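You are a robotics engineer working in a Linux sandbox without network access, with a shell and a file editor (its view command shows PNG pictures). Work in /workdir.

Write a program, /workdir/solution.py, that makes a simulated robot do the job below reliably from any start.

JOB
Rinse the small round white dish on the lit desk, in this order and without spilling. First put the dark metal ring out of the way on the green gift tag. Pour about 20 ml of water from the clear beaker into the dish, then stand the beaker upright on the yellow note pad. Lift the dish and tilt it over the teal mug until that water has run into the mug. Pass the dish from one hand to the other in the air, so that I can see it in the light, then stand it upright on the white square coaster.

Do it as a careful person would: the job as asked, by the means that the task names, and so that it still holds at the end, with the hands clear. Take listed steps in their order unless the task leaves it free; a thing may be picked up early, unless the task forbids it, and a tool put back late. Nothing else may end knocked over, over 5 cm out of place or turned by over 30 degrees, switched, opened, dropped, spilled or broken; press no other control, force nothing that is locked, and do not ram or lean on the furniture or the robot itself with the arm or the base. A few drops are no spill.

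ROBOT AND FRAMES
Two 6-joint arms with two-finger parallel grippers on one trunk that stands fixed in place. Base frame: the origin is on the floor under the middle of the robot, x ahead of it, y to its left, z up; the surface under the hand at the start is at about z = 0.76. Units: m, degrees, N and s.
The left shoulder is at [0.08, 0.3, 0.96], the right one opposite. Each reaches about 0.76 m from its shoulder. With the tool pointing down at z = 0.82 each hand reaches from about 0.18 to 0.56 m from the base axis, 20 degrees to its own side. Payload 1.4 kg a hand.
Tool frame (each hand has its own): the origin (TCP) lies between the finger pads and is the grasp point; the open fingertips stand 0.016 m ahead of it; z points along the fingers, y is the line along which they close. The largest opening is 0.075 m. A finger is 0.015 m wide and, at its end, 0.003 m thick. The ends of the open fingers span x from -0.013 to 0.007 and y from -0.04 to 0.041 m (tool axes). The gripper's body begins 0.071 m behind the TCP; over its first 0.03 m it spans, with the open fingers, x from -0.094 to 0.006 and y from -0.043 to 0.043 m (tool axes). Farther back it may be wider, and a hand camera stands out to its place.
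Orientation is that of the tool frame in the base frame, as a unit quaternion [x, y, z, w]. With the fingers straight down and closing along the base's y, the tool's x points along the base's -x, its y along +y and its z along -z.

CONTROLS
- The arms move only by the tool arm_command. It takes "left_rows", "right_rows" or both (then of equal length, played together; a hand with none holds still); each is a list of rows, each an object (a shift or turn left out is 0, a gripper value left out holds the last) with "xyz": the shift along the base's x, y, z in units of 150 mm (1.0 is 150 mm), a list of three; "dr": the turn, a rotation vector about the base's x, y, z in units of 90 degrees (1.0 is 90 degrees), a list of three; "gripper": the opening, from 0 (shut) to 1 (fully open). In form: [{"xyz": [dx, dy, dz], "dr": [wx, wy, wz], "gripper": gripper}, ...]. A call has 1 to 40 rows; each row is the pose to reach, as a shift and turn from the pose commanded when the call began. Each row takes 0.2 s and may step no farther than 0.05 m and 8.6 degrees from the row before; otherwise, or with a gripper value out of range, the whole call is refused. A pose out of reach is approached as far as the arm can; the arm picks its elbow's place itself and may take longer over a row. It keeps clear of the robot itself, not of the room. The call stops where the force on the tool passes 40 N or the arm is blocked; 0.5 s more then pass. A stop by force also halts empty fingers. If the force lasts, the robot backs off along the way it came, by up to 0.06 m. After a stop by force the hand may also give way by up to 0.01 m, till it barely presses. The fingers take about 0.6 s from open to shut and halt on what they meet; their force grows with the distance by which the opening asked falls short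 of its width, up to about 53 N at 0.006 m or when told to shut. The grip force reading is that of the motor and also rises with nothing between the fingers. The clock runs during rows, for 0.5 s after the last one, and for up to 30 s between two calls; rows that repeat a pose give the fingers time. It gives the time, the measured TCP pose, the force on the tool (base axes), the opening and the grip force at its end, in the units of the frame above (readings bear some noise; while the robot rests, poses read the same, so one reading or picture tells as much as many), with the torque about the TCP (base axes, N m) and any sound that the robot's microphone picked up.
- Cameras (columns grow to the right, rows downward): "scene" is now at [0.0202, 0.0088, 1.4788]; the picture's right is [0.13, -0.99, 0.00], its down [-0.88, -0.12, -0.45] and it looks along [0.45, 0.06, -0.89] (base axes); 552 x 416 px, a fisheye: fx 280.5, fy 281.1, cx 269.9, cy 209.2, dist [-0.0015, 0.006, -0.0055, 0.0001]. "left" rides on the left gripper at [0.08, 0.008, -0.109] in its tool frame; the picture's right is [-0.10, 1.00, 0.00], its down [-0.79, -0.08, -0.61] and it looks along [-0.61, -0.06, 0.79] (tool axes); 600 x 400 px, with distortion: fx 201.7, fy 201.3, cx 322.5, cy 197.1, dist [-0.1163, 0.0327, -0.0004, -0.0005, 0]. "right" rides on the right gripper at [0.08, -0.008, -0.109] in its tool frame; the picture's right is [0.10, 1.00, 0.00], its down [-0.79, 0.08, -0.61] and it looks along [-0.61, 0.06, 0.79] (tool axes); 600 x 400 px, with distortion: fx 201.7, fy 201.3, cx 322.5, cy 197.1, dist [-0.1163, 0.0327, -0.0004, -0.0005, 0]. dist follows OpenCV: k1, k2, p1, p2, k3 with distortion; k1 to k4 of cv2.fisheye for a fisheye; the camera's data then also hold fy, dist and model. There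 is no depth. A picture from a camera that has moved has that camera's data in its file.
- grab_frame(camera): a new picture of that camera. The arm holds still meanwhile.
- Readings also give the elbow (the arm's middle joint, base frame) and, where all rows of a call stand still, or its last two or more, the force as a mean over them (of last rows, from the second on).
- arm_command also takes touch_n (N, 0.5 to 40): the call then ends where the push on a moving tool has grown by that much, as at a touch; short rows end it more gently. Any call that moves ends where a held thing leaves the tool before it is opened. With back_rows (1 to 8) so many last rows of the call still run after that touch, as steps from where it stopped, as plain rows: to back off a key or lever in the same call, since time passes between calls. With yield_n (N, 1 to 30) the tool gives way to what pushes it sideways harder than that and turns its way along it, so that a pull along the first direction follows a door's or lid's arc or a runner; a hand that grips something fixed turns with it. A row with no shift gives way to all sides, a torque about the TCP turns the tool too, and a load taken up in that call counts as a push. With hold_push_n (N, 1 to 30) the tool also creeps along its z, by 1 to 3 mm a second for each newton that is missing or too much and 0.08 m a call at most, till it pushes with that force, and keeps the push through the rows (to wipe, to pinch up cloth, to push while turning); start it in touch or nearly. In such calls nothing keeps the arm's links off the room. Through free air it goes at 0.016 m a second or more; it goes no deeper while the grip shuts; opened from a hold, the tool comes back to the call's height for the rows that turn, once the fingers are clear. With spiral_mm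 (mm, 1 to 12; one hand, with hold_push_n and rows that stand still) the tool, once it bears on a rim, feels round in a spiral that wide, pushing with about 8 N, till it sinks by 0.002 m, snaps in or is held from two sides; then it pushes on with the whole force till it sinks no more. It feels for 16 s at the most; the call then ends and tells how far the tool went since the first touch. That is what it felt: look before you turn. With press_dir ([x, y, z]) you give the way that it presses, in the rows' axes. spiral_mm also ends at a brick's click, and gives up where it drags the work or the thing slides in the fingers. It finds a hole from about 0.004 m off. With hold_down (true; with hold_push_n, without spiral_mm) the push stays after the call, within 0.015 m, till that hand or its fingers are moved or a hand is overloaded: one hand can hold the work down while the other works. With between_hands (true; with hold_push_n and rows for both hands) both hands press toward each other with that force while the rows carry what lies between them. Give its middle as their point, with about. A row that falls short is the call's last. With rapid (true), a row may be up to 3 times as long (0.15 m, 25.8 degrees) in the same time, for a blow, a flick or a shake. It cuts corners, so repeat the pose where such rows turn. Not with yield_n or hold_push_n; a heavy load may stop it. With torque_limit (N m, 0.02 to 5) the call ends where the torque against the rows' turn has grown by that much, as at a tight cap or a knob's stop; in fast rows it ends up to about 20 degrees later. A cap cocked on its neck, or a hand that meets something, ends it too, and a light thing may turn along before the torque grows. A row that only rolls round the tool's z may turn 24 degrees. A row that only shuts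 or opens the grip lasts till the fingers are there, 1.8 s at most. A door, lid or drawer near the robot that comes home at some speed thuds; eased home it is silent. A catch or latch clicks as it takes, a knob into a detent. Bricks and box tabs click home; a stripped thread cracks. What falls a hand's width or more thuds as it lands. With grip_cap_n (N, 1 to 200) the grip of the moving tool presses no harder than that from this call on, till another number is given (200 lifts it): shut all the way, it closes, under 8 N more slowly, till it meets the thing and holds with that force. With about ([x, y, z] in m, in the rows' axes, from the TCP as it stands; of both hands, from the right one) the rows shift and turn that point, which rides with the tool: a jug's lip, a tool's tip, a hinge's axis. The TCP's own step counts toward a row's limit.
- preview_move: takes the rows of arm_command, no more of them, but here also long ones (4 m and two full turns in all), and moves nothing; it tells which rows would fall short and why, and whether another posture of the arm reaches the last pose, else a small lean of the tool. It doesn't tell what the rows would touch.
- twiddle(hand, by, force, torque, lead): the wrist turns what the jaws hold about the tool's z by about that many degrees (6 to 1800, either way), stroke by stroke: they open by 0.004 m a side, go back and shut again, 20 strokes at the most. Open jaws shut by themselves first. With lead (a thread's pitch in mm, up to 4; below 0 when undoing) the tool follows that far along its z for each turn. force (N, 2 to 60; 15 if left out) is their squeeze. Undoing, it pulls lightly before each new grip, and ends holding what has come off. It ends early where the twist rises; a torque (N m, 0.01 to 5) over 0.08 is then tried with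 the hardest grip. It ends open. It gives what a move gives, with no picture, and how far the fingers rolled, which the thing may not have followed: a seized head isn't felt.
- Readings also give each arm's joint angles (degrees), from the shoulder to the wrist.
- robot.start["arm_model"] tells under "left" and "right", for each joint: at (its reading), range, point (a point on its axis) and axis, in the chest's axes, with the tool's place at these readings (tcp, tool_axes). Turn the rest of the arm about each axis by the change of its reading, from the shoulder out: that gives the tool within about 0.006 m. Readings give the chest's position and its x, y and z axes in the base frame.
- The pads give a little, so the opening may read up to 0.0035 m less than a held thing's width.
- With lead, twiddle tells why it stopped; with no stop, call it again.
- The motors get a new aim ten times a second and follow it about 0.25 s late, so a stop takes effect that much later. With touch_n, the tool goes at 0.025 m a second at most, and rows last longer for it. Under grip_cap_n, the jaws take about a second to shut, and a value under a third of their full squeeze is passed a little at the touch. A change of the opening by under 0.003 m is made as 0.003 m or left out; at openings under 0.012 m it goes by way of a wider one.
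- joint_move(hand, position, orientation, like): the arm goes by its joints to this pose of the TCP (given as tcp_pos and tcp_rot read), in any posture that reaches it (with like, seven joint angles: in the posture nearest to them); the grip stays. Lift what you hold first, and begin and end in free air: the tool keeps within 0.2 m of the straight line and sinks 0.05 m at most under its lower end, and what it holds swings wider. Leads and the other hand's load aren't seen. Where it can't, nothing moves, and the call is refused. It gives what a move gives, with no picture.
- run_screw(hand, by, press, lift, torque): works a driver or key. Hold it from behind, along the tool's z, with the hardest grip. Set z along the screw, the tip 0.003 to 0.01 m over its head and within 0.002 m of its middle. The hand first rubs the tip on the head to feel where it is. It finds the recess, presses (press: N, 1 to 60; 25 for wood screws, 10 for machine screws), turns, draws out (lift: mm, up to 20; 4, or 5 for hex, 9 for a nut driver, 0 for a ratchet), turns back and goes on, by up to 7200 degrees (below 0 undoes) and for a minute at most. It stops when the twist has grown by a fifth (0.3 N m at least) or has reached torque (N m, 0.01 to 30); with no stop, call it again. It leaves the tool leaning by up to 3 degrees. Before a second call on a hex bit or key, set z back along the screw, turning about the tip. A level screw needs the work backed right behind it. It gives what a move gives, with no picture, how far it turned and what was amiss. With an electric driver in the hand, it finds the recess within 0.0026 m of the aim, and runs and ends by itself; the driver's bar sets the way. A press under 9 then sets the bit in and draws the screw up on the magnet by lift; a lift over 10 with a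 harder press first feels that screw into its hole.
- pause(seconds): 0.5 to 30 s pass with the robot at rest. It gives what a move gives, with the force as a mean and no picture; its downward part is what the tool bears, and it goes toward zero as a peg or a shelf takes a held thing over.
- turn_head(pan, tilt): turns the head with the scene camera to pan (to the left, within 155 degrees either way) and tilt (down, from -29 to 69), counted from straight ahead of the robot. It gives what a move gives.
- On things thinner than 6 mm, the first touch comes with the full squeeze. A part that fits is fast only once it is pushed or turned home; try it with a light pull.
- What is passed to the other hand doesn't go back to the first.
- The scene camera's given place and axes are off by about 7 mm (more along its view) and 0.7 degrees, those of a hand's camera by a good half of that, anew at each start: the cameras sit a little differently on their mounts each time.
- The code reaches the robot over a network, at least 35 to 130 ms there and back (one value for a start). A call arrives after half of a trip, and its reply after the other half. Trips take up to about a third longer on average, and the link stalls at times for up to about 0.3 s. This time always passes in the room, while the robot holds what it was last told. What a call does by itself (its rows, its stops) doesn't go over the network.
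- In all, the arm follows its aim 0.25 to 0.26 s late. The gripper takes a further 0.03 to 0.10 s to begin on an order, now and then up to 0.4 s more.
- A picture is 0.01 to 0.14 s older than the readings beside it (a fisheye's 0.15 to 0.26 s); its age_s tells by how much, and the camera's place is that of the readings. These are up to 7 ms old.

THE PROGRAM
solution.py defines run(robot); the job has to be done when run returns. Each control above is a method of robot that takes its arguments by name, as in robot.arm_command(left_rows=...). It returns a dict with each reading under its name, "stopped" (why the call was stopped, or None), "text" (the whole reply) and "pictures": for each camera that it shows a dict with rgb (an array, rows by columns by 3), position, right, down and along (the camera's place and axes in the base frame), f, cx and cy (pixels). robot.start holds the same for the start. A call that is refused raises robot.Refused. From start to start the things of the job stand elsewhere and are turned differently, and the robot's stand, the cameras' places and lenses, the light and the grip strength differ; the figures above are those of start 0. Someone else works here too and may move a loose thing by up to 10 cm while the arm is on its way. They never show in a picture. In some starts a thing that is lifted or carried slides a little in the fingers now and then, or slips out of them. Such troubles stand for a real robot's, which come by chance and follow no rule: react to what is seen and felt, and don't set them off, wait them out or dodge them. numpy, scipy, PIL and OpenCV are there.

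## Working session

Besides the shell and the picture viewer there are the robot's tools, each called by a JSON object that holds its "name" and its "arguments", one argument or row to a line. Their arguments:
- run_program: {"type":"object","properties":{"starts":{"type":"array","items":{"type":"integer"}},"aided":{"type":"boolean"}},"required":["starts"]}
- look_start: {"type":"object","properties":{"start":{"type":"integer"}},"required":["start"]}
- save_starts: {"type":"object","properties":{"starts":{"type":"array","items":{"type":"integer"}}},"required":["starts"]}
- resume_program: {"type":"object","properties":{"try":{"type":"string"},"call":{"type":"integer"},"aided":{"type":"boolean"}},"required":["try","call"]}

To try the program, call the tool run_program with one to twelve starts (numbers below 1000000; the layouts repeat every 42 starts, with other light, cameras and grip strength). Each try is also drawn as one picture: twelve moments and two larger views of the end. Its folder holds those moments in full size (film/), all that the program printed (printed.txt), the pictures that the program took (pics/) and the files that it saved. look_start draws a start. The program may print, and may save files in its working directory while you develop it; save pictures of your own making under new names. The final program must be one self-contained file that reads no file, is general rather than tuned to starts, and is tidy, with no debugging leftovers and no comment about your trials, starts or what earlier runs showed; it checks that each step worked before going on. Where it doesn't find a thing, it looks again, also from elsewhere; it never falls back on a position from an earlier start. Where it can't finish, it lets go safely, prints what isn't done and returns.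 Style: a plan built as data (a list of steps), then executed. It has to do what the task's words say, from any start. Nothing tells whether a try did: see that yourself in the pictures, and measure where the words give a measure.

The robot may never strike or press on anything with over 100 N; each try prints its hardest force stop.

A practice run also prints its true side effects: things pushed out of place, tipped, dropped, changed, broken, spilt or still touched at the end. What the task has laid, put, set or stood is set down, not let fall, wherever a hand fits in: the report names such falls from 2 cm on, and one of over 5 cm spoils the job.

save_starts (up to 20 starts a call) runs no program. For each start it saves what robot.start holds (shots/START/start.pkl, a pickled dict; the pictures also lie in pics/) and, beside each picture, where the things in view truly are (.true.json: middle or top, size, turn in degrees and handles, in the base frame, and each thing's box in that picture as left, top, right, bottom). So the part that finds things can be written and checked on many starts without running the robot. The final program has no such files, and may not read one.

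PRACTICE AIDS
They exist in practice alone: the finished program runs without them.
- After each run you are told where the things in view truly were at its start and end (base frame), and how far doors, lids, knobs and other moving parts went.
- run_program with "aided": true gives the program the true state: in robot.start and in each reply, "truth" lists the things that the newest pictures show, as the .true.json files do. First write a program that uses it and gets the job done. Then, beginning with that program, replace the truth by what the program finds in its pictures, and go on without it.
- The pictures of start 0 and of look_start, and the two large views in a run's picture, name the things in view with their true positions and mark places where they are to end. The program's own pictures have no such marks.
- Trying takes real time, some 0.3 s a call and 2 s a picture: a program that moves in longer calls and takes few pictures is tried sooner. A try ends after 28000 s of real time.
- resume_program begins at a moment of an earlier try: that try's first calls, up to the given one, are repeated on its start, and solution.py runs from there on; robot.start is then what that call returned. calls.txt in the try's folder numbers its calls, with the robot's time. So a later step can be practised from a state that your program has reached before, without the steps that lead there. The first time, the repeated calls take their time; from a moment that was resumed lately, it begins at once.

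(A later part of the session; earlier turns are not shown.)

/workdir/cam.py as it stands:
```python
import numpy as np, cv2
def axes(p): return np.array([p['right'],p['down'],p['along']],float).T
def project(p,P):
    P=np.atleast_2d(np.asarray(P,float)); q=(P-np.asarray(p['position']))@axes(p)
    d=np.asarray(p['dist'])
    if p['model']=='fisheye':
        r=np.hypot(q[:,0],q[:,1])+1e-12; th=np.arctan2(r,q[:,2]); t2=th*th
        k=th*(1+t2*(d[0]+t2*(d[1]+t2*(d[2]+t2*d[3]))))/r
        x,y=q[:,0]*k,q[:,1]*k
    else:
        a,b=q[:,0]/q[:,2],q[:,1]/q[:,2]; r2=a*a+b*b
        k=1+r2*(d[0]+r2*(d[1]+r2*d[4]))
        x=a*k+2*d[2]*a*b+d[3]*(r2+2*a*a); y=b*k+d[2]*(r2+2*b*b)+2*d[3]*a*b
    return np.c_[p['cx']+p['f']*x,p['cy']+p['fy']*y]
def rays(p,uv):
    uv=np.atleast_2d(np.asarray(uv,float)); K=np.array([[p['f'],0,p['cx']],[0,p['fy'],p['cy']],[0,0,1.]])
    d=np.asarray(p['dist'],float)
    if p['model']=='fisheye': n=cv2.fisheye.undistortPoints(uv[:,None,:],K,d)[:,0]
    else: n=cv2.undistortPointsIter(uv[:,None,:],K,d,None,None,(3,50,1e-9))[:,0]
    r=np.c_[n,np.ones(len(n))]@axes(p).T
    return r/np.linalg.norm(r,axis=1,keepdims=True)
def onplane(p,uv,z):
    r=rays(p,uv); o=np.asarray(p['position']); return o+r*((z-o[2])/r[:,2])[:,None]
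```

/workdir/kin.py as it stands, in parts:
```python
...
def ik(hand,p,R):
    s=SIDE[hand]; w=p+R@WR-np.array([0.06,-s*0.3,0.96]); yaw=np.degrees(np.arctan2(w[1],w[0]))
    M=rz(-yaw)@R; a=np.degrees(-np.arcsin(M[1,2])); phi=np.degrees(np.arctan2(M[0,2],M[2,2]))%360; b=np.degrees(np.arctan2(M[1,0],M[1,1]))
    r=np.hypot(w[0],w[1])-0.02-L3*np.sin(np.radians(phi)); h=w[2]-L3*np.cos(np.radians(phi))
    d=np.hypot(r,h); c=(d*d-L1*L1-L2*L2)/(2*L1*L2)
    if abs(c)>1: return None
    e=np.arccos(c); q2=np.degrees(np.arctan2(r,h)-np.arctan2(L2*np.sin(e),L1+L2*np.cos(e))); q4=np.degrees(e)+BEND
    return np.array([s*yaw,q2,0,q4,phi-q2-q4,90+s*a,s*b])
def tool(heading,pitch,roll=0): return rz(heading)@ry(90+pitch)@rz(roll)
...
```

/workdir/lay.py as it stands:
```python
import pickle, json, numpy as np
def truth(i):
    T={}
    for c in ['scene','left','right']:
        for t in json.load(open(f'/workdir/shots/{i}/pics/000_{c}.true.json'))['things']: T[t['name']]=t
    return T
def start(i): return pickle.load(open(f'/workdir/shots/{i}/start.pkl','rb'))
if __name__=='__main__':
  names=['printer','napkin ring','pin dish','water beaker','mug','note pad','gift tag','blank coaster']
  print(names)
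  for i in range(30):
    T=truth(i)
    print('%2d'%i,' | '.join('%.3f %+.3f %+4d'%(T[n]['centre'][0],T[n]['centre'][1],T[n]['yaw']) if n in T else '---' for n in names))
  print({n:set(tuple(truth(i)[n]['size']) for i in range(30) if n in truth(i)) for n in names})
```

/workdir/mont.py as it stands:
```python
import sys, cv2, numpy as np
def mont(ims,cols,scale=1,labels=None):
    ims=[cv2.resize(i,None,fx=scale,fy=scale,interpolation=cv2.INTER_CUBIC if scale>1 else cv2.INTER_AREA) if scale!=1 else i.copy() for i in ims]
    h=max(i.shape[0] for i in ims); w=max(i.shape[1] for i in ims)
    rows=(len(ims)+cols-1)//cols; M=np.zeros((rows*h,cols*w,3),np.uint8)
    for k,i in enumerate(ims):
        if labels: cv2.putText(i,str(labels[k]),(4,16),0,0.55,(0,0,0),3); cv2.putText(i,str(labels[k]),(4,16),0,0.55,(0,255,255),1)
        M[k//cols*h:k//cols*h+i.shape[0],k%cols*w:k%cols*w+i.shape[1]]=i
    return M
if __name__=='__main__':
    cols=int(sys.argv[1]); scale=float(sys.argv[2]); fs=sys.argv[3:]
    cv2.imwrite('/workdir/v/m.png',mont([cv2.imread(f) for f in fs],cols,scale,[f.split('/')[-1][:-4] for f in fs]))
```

View /workdir/v/m.png

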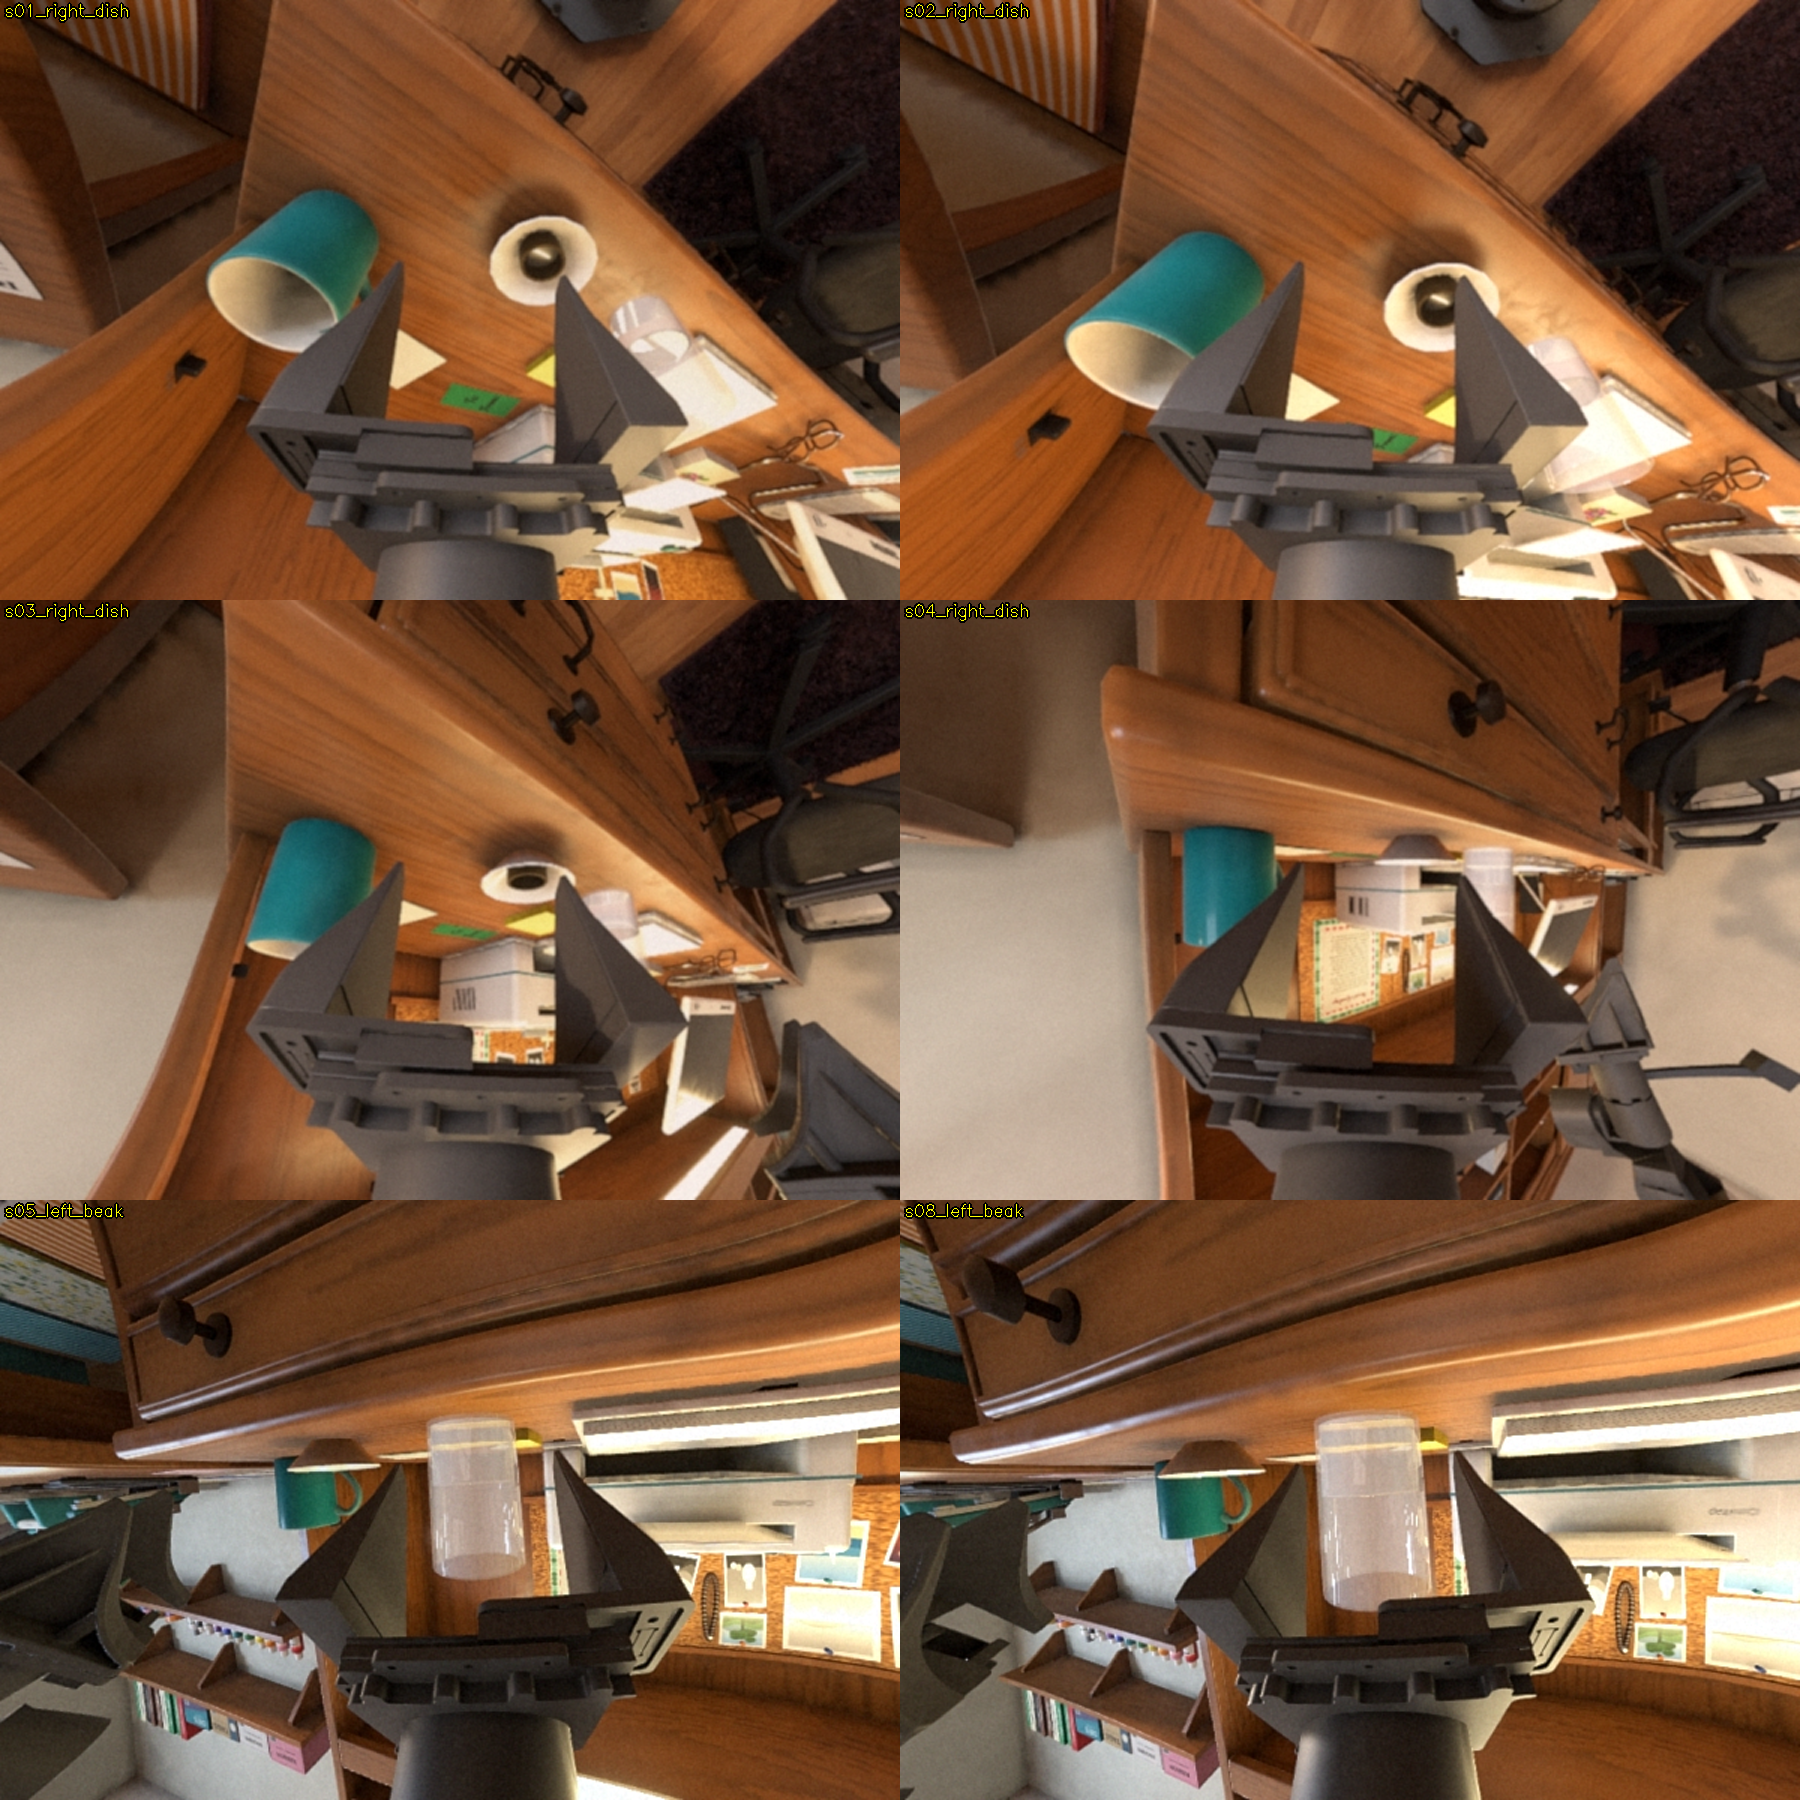

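```bash
cd /workdir; python3 - <<'E'
import cv2,glob
from mont import mont
from kin import *
print('ik for the missed pose',ik('right',np.array([.48,.03,.86]),tool(35,90)))
g=lambda n:cv2.imread(glob.glob('runs/004_start0/s%02d*.png'%n)[0])
z=lambda im,x,y,w,h,s:cv2.resize(im[y:y+h,x:x+w],None,fx=s,fy=s,interpolation=cv2.INTER_CUBIC)
ims=[z(g(8),160,120,220,170,4)[::-1,::-1],z(g(1),310,125,110,85,8),z(g(9),0,0,600,400,1.46),z(g(10),0,0,600,400,1.46),z(g(13),0,0,600,400,1.46),z(g(12),120,100,220,170,4)]
cv2.imwrite('v/m.png',mont(ims,2))
E
```

```text
ik for the missed pose None
```

View /workdir/v/m.png

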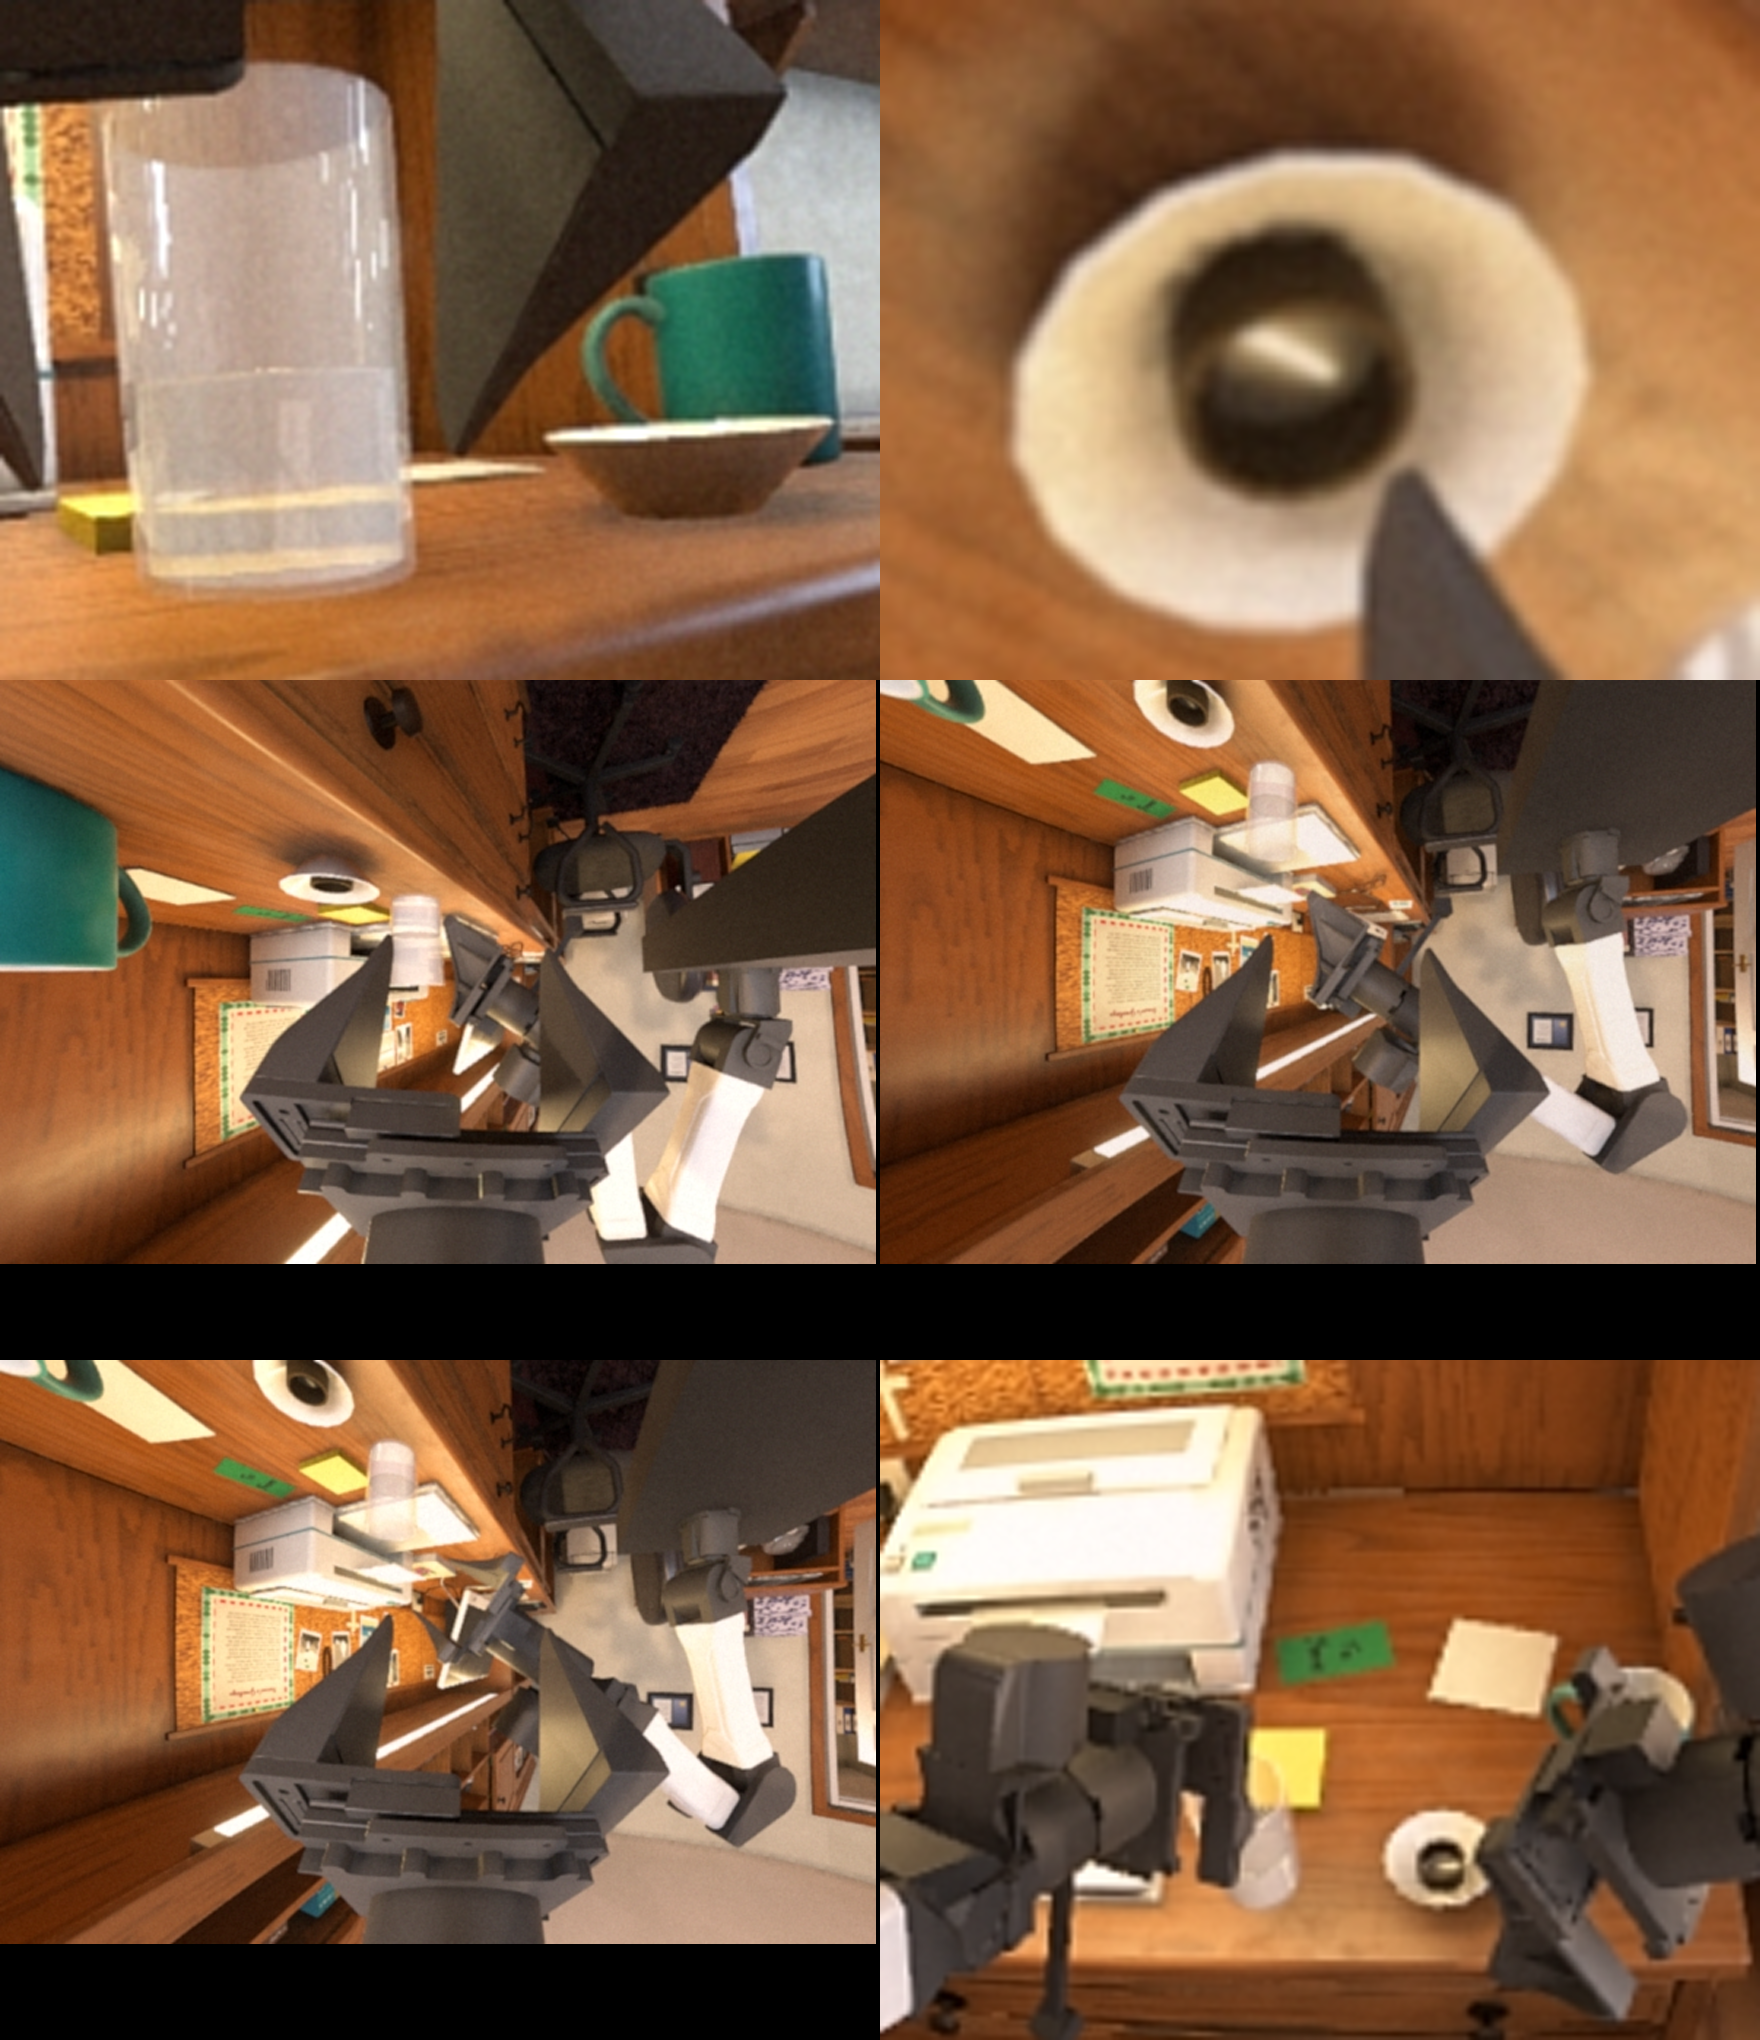

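```bash
cd /workdir; cat > ov.py <<'E'
import cv2,glob,pickle,sys,numpy as np
from cam import *; from mont import mont; from kin import *
def circle(c,r,z,n=60):
    a=np.linspace(0,2*np.pi,n); return np.c_[c[0]+r*np.cos(a),c[1]+r*np.sin(a),np.full(n,z)]
def rect(t):
    w,l=t['size'][:2]; c=np.array(t['centre']); P=np.array([[-w,-l,0],[w,-l,0],[w,l,0],[-w,l,0],[-w,-l,0]])/2@rz(t['yaw']).T+[c[0],c[1],t['foot_top_z'][1]]
    return np.vstack([np.linspace(P[i],P[i+1],8) for i in range(4)])
def curves(T):
    out=[]
    for n,t in T.items():
        if n=='pin dish': out+=[circle(t['centre'],.042,t['foot_top_z'][1])]
        if n=='water beaker': out+=[circle(t['centre'],.034,t['foot_top_z'][1]),circle(t['centre'],.030,t['foot_top_z'][0])]
        if n=='mug': out+=[circle(t['centre'],.039,t['foot_top_z'][1])]
        if n in('note pad','gift tag','blank coaster'): out.append(rect(t))
    return out
def draw(p,cs,s=1.5,col=(255,0,255),im=None):
    if im is None: im=cv2.resize(np.ascontiguousarray(p['rgb'][:,:,::-1]),None,fx=s,fy=s,interpolation=cv2.INTER_CUBIC)
    for c in cs:
        q=(c-p['position'])@axes(p)
        if p['model']!='fisheye': c=c[q[:,2]>0.45*np.linalg.norm(q,axis=1)]
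        if len(c)<1: continue
        uv=(project(p,c)+.5)*s-.5
        cv2.polylines(im,[np.round(uv*16).astype(np.int32)],False,col,1,cv2.LINE_AA,4)
    return im
def load(run,n): return pickle.load(open(glob.glob('/workdir/runs/%03d_*/s%02d_*.pkl'%(run,n))[0],'rb'))
if __name__=='__main__':
    run=int(sys.argv[1]); ims=[]
    for n in sys.argv[2:]:
        d=load(run,int(n)); ims.append(draw(d['pic'],curves(d['truth']),1.4))
    cv2.imwrite('/workdir/v/m.png',mont(ims,2,1,sys.argv[2:]))
E
python3 ov.py 4 1 3 8 11
```

```text
(no output)
```

View /workdir/v/m.png

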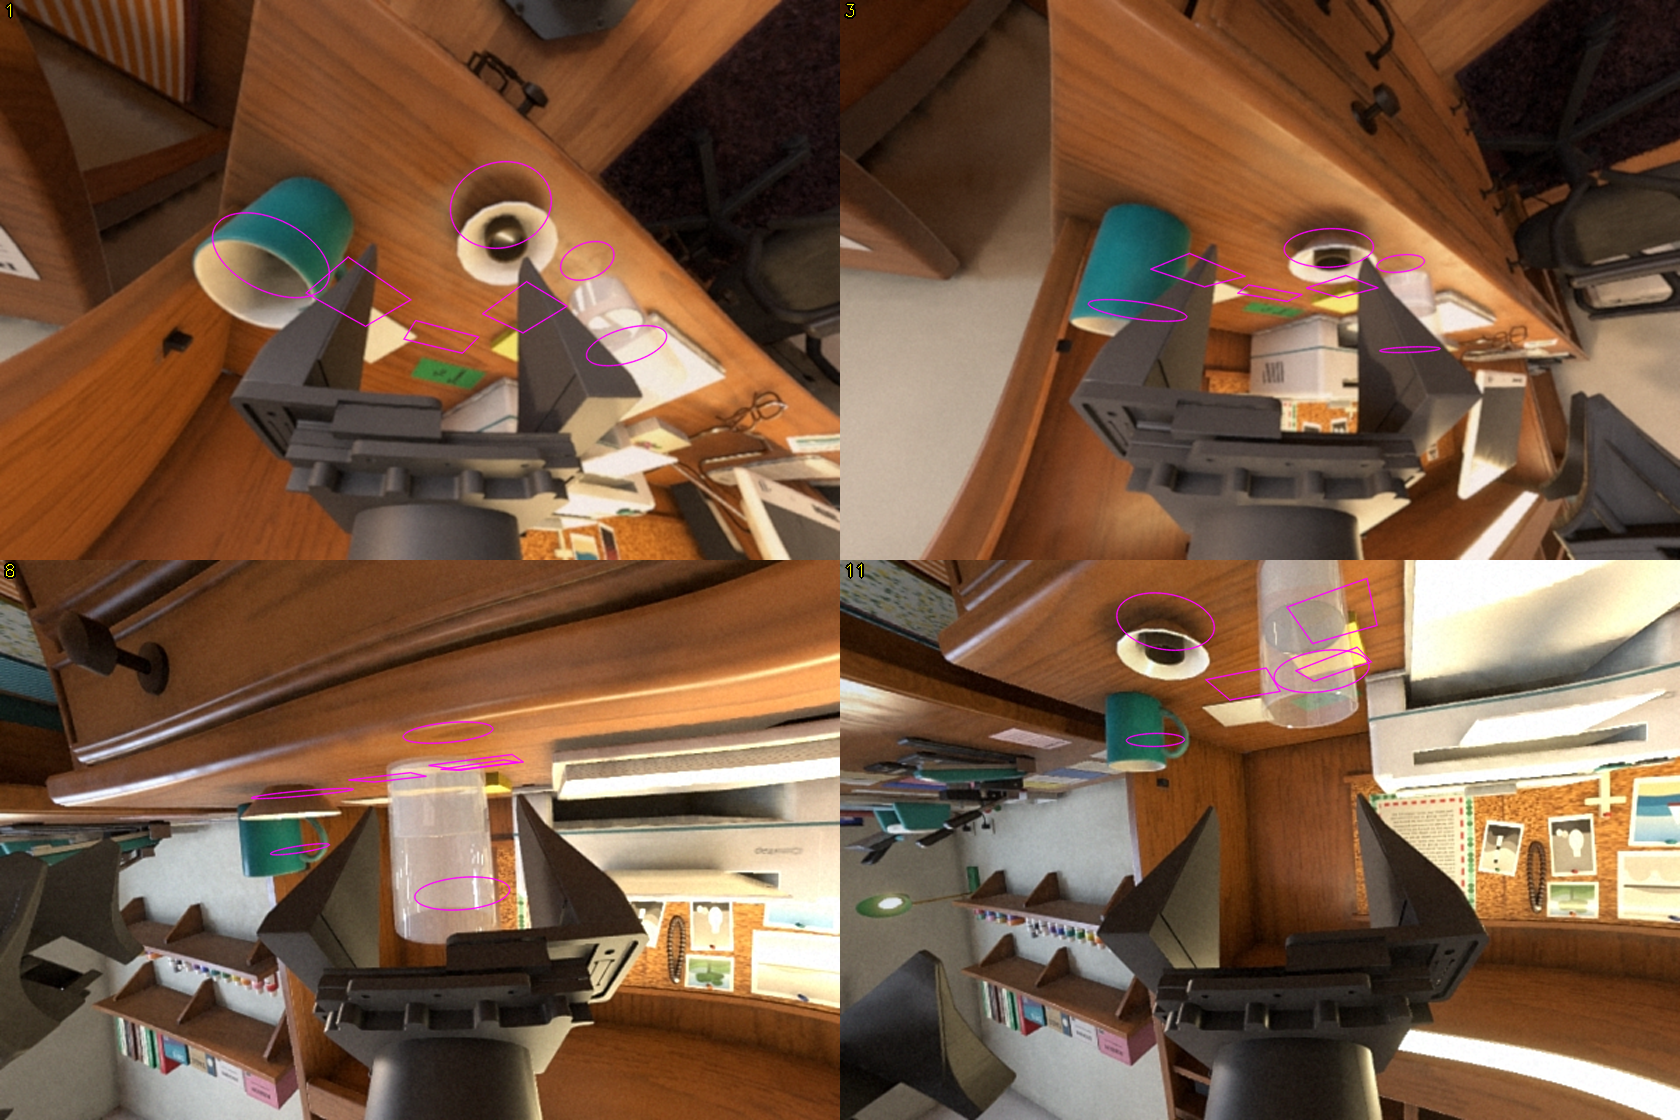

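```bash
cd /workdir; cat > manh.py <<'E'
import numpy as np, cv2
from cam import *
from scipy.spatial.transform import Rotation as Rot
def rm(v): return Rot.from_rotvec(v,degrees=True).as_matrix()
def rv(R): return Rot.from_matrix(R).as_rotvec(degrees=True)
def unit(v): return v/np.linalg.norm(v,axis=-1,keepdims=True)
LSD=cv2.createLineSegmentDetector()
def hand_mask(shape):
    m=np.zeros(shape[:2],np.uint8); cv2.fillPoly(m,[np.array([[170,275],[255,160],[385,160],[480,270],[430,400],[220,400]])],1); return m
def lines(p,mask=None,minlen=18):
    h,w=p['rgb'].shape[:2]; f=p['f']*(1.0 if p['model']!='fisheye' else 1.0); W,H=(860,580)
    u,v=np.meshgrid(np.arange(W)-W/2,np.arange(H)-H/2); d=np.stack([u/f,v/f,np.ones_like(u)],-1).reshape(-1,3)
    uv=project(p,d@axes(p).T+p['position']).astype(np.float32).reshape(H,W,2)
    g=cv2.cvtColor(p['rgb'],cv2.COLOR_RGB2GRAY); g=np.sqrt(g/255.)*255
    im=cv2.remap(g.astype(np.uint8),uv[...,0],uv[...,1],cv2.INTER_CUBIC,borderMode=cv2.BORDER_REPLICATE)
    ok=np.zeros((h,w),np.uint8); ok[3:-3,3:-3]=1
    if mask is not None: ok[mask>0]=0
    ok=cv2.remap(ok,uv[...,0],uv[...,1],cv2.INTER_NEAREST)
    s=LSD.detect(im)[0][:,0]; L=np.hypot(s[:,2]-s[:,0],s[:,3]-s[:,1]); mid=((s[:,:2]+s[:,2:])/2).astype(int)
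    s=s[(L>minlen)&(ok[np.clip(mid[:,1],0,H-1),np.clip(mid[:,0],0,W-1)]>0)]
    a=unit(np.c_[(s[:,0]-W/2)/f,(s[:,1]-H/2)/f,np.ones(len(s))]); b=unit(np.c_[(s[:,2]-W/2)/f,(s[:,3]-H/2)/f,np.ones(len(s))])
    n=np.cross(a,b); return unit(n),np.linalg.norm(n,axis=1)*p['f'],unit(a+b),s,im
def level(p,mask=None,span=10):
    n,L,mid,s,im=lines(p,mask); R0=axes(p); n=n@R0.T; mid=mid@R0.T
    g=np.arange(-span,span+.1,2.0); G=np.stack(np.meshgrid(g,g,g),-1).reshape(-1,3); G=G[np.linalg.norm(G,axis=1)<=span+1]
    E=np.abs(np.einsum('kij,nj->kni',rm(G),n)).min(2)
    sc=(np.exp(-.5*(E/np.radians(1.2))**2)*L).sum(1); best=None
    for k in np.argsort(-sc)[:8]:
        R=rm(G[k])
        for sig in (3,2,1.5,1,1,1,1):
            m=n@R.T; ax=np.abs(m).argmin(1); e=m[np.arange(len(m)),ax]; J=np.cross(m,np.eye(3)[ax])
            sd=np.hypot(np.radians(0.25),0.25/L); w=1/sd**2/(1+(e/(sig*sd))**2)**2
            H=(J*w[:,None]).T@J+np.eye(3)/np.radians(5)**2
            R=Rot.from_rotvec(-np.linalg.solve(H,(J*w[:,None]).T@e)).as_matrix()@R
        q=(L/(1+(e/sd)**2)).sum()
        if best is None or q>best[0]: best=(q,R,np.degrees(np.sqrt(np.linalg.eigvalsh(np.linalg.inv(H)))),ax,np.abs(e/sd)<2)
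    return best+(s,im,L.sum())
def turned(p,R,shift=0):
    q=dict(p)
    for k in('right','down','along'): q[k]=R@p[k]
    q['position']=p['position']+shift; return q
if __name__=='__main__':
    from ov import *; import time
    np.set_printoptions(precision=2,suppress=True)
    ims=[]
    for k in range(1,16):
        d=load(4,k); p=d['pic']; t=time.time()
        q,R,sd,ax,inl,s,im,tot=level(p,hand_mask(p['rgb'].shape) if p['model']!='fisheye' else None)
        print(k,p['model'],rv(R),'tool',axes(p).T@rv(R),sd,inl.sum(),len(inl),'%.0f/%.0f'%(q,tot),'%.2fs'%(time.time()-t))
        if k in(1,3,8,11): ims.append(draw(turned(p,R),curves(d['truth']),1.4))
    cv2.imwrite('v/m.png',mont(ims,2))
E
python3 manh.py
```

```text
1 radial [-2.95  4.48 -1.33] tool [ 5.37 -0.71  1.11] [0.13 0.19 0.23] 70 119 1277/2370 0.16s
2 radial [-1.39  1.85 -1.39] tool [ 2.32 -0.9   1.04] [0.1  0.18 0.23] 88 142 1754/2960 0.14s
3 radial [-1.22  2.7  -0.96] tool [ 2.86 -0.55  1.09] [0.13 0.17 0.23] 65 101 1305/2403 0.10s
4 radial [-0.79  2.98 -0.5 ] tool [ 2.75 -0.55  1.37] [0.11 0.21 0.23] 59 107 1350/2814 0.10s
5 radial [0.05 4.45 1.32] tool [ 4.27  1.16 -1.39] [0.06 0.15 0.2 ] 146 223 3509/5795 0.12s
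6 radial [-0.76  2.94 -0.58] tool [ 2.71 -0.63  1.35] [0.12 0.2  0.26] 60 124 1316/2987 0.09s
7 fisheye [-0.06 -0.26 -0.47] tool [0.26 0.32 0.35] [0.07 0.11 0.14] 209 397 4041/9116 0.14s
8 radial [0.12 4.66 1.21] tool [ 4.48  1.03 -1.43] [0.07 0.14 0.17] 131 181 3439/5138 0.10s
9 radial [-1.61  3.08 -0.67] tool [ 2.59 -0.62  2.33] [0.14 0.15 0.24] 73 122 1388/2882 0.09s
10 radial [-1.93  2.59 -1.06] tool [ 2.7  -1.06  1.76] [0.12 0.15 0.24] 84 134 1558/3184 0.10s
11 radial [0.47 4.35 1.29] tool [ 4.28  1.08 -1.14] [0.09 0.13 0.15] 129 211 2481/4434 0.11s
12 fisheye [-0.02 -0.4  -0.47] tool [0.4  0.29 0.38] [0.07 0.12 0.16] 188 382 3798/9177 0.12s
13 radial [-1.77  2.8  -0.81] tool [ 2.61 -0.83  2.03] [0.12 0.16 0.22] 81 150 1598/3422 0.09s
14 fisheye [ 0.02 -0.22 -0.41] tool [0.22 0.22 0.34] [0.07 0.12 0.17] 192 393 3809/9152 0.12s
15 radial [-1.63  2.85 -1.01] tool [ 2.51 -1.03  2.11] [0.12 0.15 0.23] 84 137 1580/3217 0.10s
```

View /workdir/v/m.png

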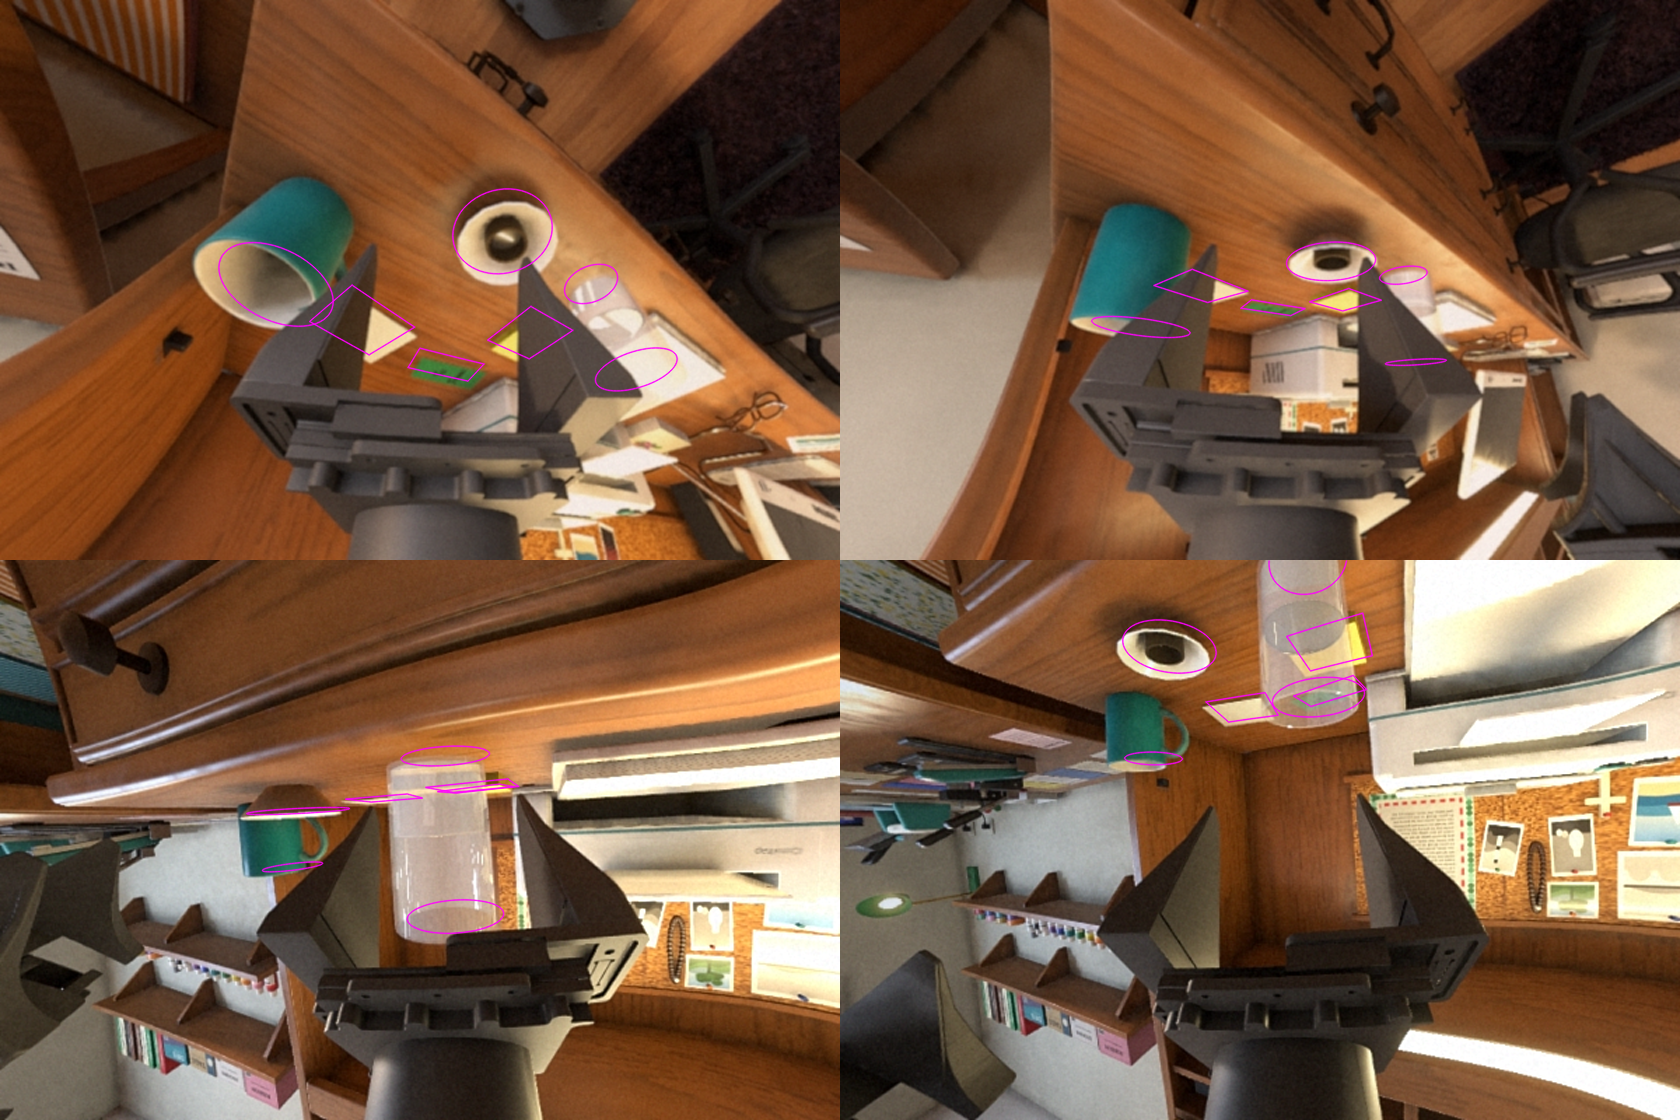

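```bash
cd /workdir; python3 - <<'E'
from lay import *; from cam import *; from kin import *; from mont import mont
np.set_printoptions(precision=4,suppress=True,linewidth=200)
ims=[]
for i in range(0,30,3):
    s=start(i)
    for h in ('left','right'):
        p=s['pictures'][h]; R=Rot.from_quat(s[h+'_tcp_rot']).as_matrix()
        print(i,h,R.T@(p['position']-s[h+'_tcp_pos']),R.T@p['along'],R.T@p['right'],p['f'],p['cx'],p['cy'],p['dist'][:2],p['rgb'].shape)
        if i<18: ims.append(p['rgb'][120:,130:520,::-1])
    p=s['pictures']['scene']; print('     ',p['f'],p['cx'],p['cy'],p['rgb'].shape)
cv2.imwrite('v/m.png',mont(ims,4))
E
```

```text
0 left [ 0.0801  0.0088 -0.1094] [-0.609  -0.0591  0.791 ] [-0.0981  0.9952 -0.0012] 201.7 322.5 197.1 [-0.1163  0.0327] (400, 600, 3)
0 right [ 0.0804 -0.0076 -0.1089] [-0.6079  0.0585  0.7919] [0.096  0.9954 0.0001] 201.7 322.5 197.1 [-0.1163  0.0327] (400, 600, 3)
      280.5 269.9 209.2 (416, 552, 3)
3 left [ 0.0797  0.0073 -0.1092] [-0.6098 -0.0576  0.7905] [-0.0965  0.9953 -0.002 ] 201.7 322.5 197.1 [-0.1163  0.0327] (400, 600, 3)
3 right [ 0.0801 -0.008  -0.1088] [-0.6102  0.0616  0.7899] [ 0.0977  0.9952 -0.0021] 201.7 322.5 197.1 [-0.1163  0.0327] (400, 600, 3)
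      280.5 269.9 209.2 (416, 552, 3)
6 left [ 0.0797  0.0078 -0.1093] [-0.6088 -0.0594  0.7911] [-0.0986  0.9951 -0.001 ] 201.7 322.5 197.1 [-0.1163  0.0327] (400, 600, 3)
6 right [ 0.0802 -0.0079 -0.109 ] [-0.6088  0.0596  0.7911] [ 0.097   0.9954 -0.0003] 201.7 322.5 197.1 [-0.1163  0.0327] (400, 600, 3)
      280.5 269.9 209.2 (416, 552, 3)
9 left [ 0.0802  0.0085 -0.1093] [-0.6083 -0.0596  0.7915] [-0.0989  0.9951 -0.001 ] 201.7 322.5 197.1 [-0.1163  0.0327] (400, 600, 3)
9 right [ 0.0803 -0.0079 -0.1092] [-0.6091  0.061   0.7906] [ 0.0968  0.9953 -0.0022] 201.7 322.5 197.1 [-0.1163  0.0327] (400, 600, 3)
      280.5 269.9 209.2 (416, 552, 3)
12 left [ 0.0807  0.0075 -0.1095] [-0.6087 -0.0603  0.7912] [-0.0971  0.9952  0.0011] 201.7 322.5 197.1 [-0.1163  0.0327] (400, 600, 3)
12 right [ 0.0798 -0.0079 -0.1089] [-0.6098  0.0579  0.7905] [0.097  0.9952 0.0021] 201.7 322.5 197.1 [-0.1163  0.0327] (400, 600, 3)
      280.5 269.9 209.2 (416, 552, 3)
15 left [ 0.0795  0.0082 -0.1095] [-0.6079 -0.0595  0.7918] [-0.0985  0.9951 -0.0008] 201.7 322.5 197.1 [-0.1163  0.0327] (400, 600, 3)
15 right [ 0.0805 -0.0074 -0.1091] [-0.6091  0.0598  0.7908] [ 0.0964  0.9953 -0.0011] 201.7 322.5 197.1 [-0.1163  0.0327] (400, 600, 3)
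      280.5 269.9 209.2 (416, 552, 3)
18 left [ 0.08    0.0068 -0.109 ] [-0.6114 -0.0598  0.789 ] [-0.0974  0.9952  0.0001] 201.7 322.5 197.1 [-0.1163  0.0327] (400, 600, 3)
18 right [ 0.08   -0.0078 -0.109 ] [-0.6112  0.0608  0.7891] [ 0.0969  0.9953 -0.0016] 201.7 322.5 197.1 [-0.1163  0.0327] (400, 600, 3)
      280.5 269.9 209.2 (416, 552, 3)
21 left [ 0.0801  0.0086 -0.1092] [-0.609  -0.0609  0.7908] [-0.0976  0.9952  0.0015] 201.7 322.5 197.1 [-0.1163  0.0327] (400, 600, 3)
21 right [ 0.0805 -0.0079 -0.1091] [-0.6096  0.0579  0.7905] [0.0959 0.9954 0.0012] 201.7 322.5 197.1 [-0.1163  0.0327] (400, 600, 3)
      280.5 269.9 209.2 (416, 552, 3)
24 left [ 0.0808  0.0085 -0.1092] [-0.6089 -0.0587  0.791 ] [-0.0974  0.9952 -0.0011] 201.7 322.5 197.1 [-0.1163  0.0327] (400, 600, 3)
24 right [ 0.0802 -0.0079 -0.1088] [-0.6085  0.0601  0.7912] [0.0991 0.9951 0.0006] 201.7 322.5 197.1 [-0.1163  0.0327] (400, 600, 3)
      280.5 269.9 209.2 (416, 552, 3)
27 left [ 0.0808  0.0075 -0.1091] [-0.609  -0.0592  0.7909] [-0.0966  0.9953 -0.0001] 201.7 322.5 197.1 [-0.1163  0.0327] (400, 600, 3)
27 right [ 0.0798 -0.0081 -0.1091] [-0.6072  0.061   0.7922] [ 0.099   0.9951 -0.0009] 201.7 322.5 197.1 [-0.1163  0.0327] (400, 600, 3)
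      280.5 269.9 209.2 (416, 552, 3)
```

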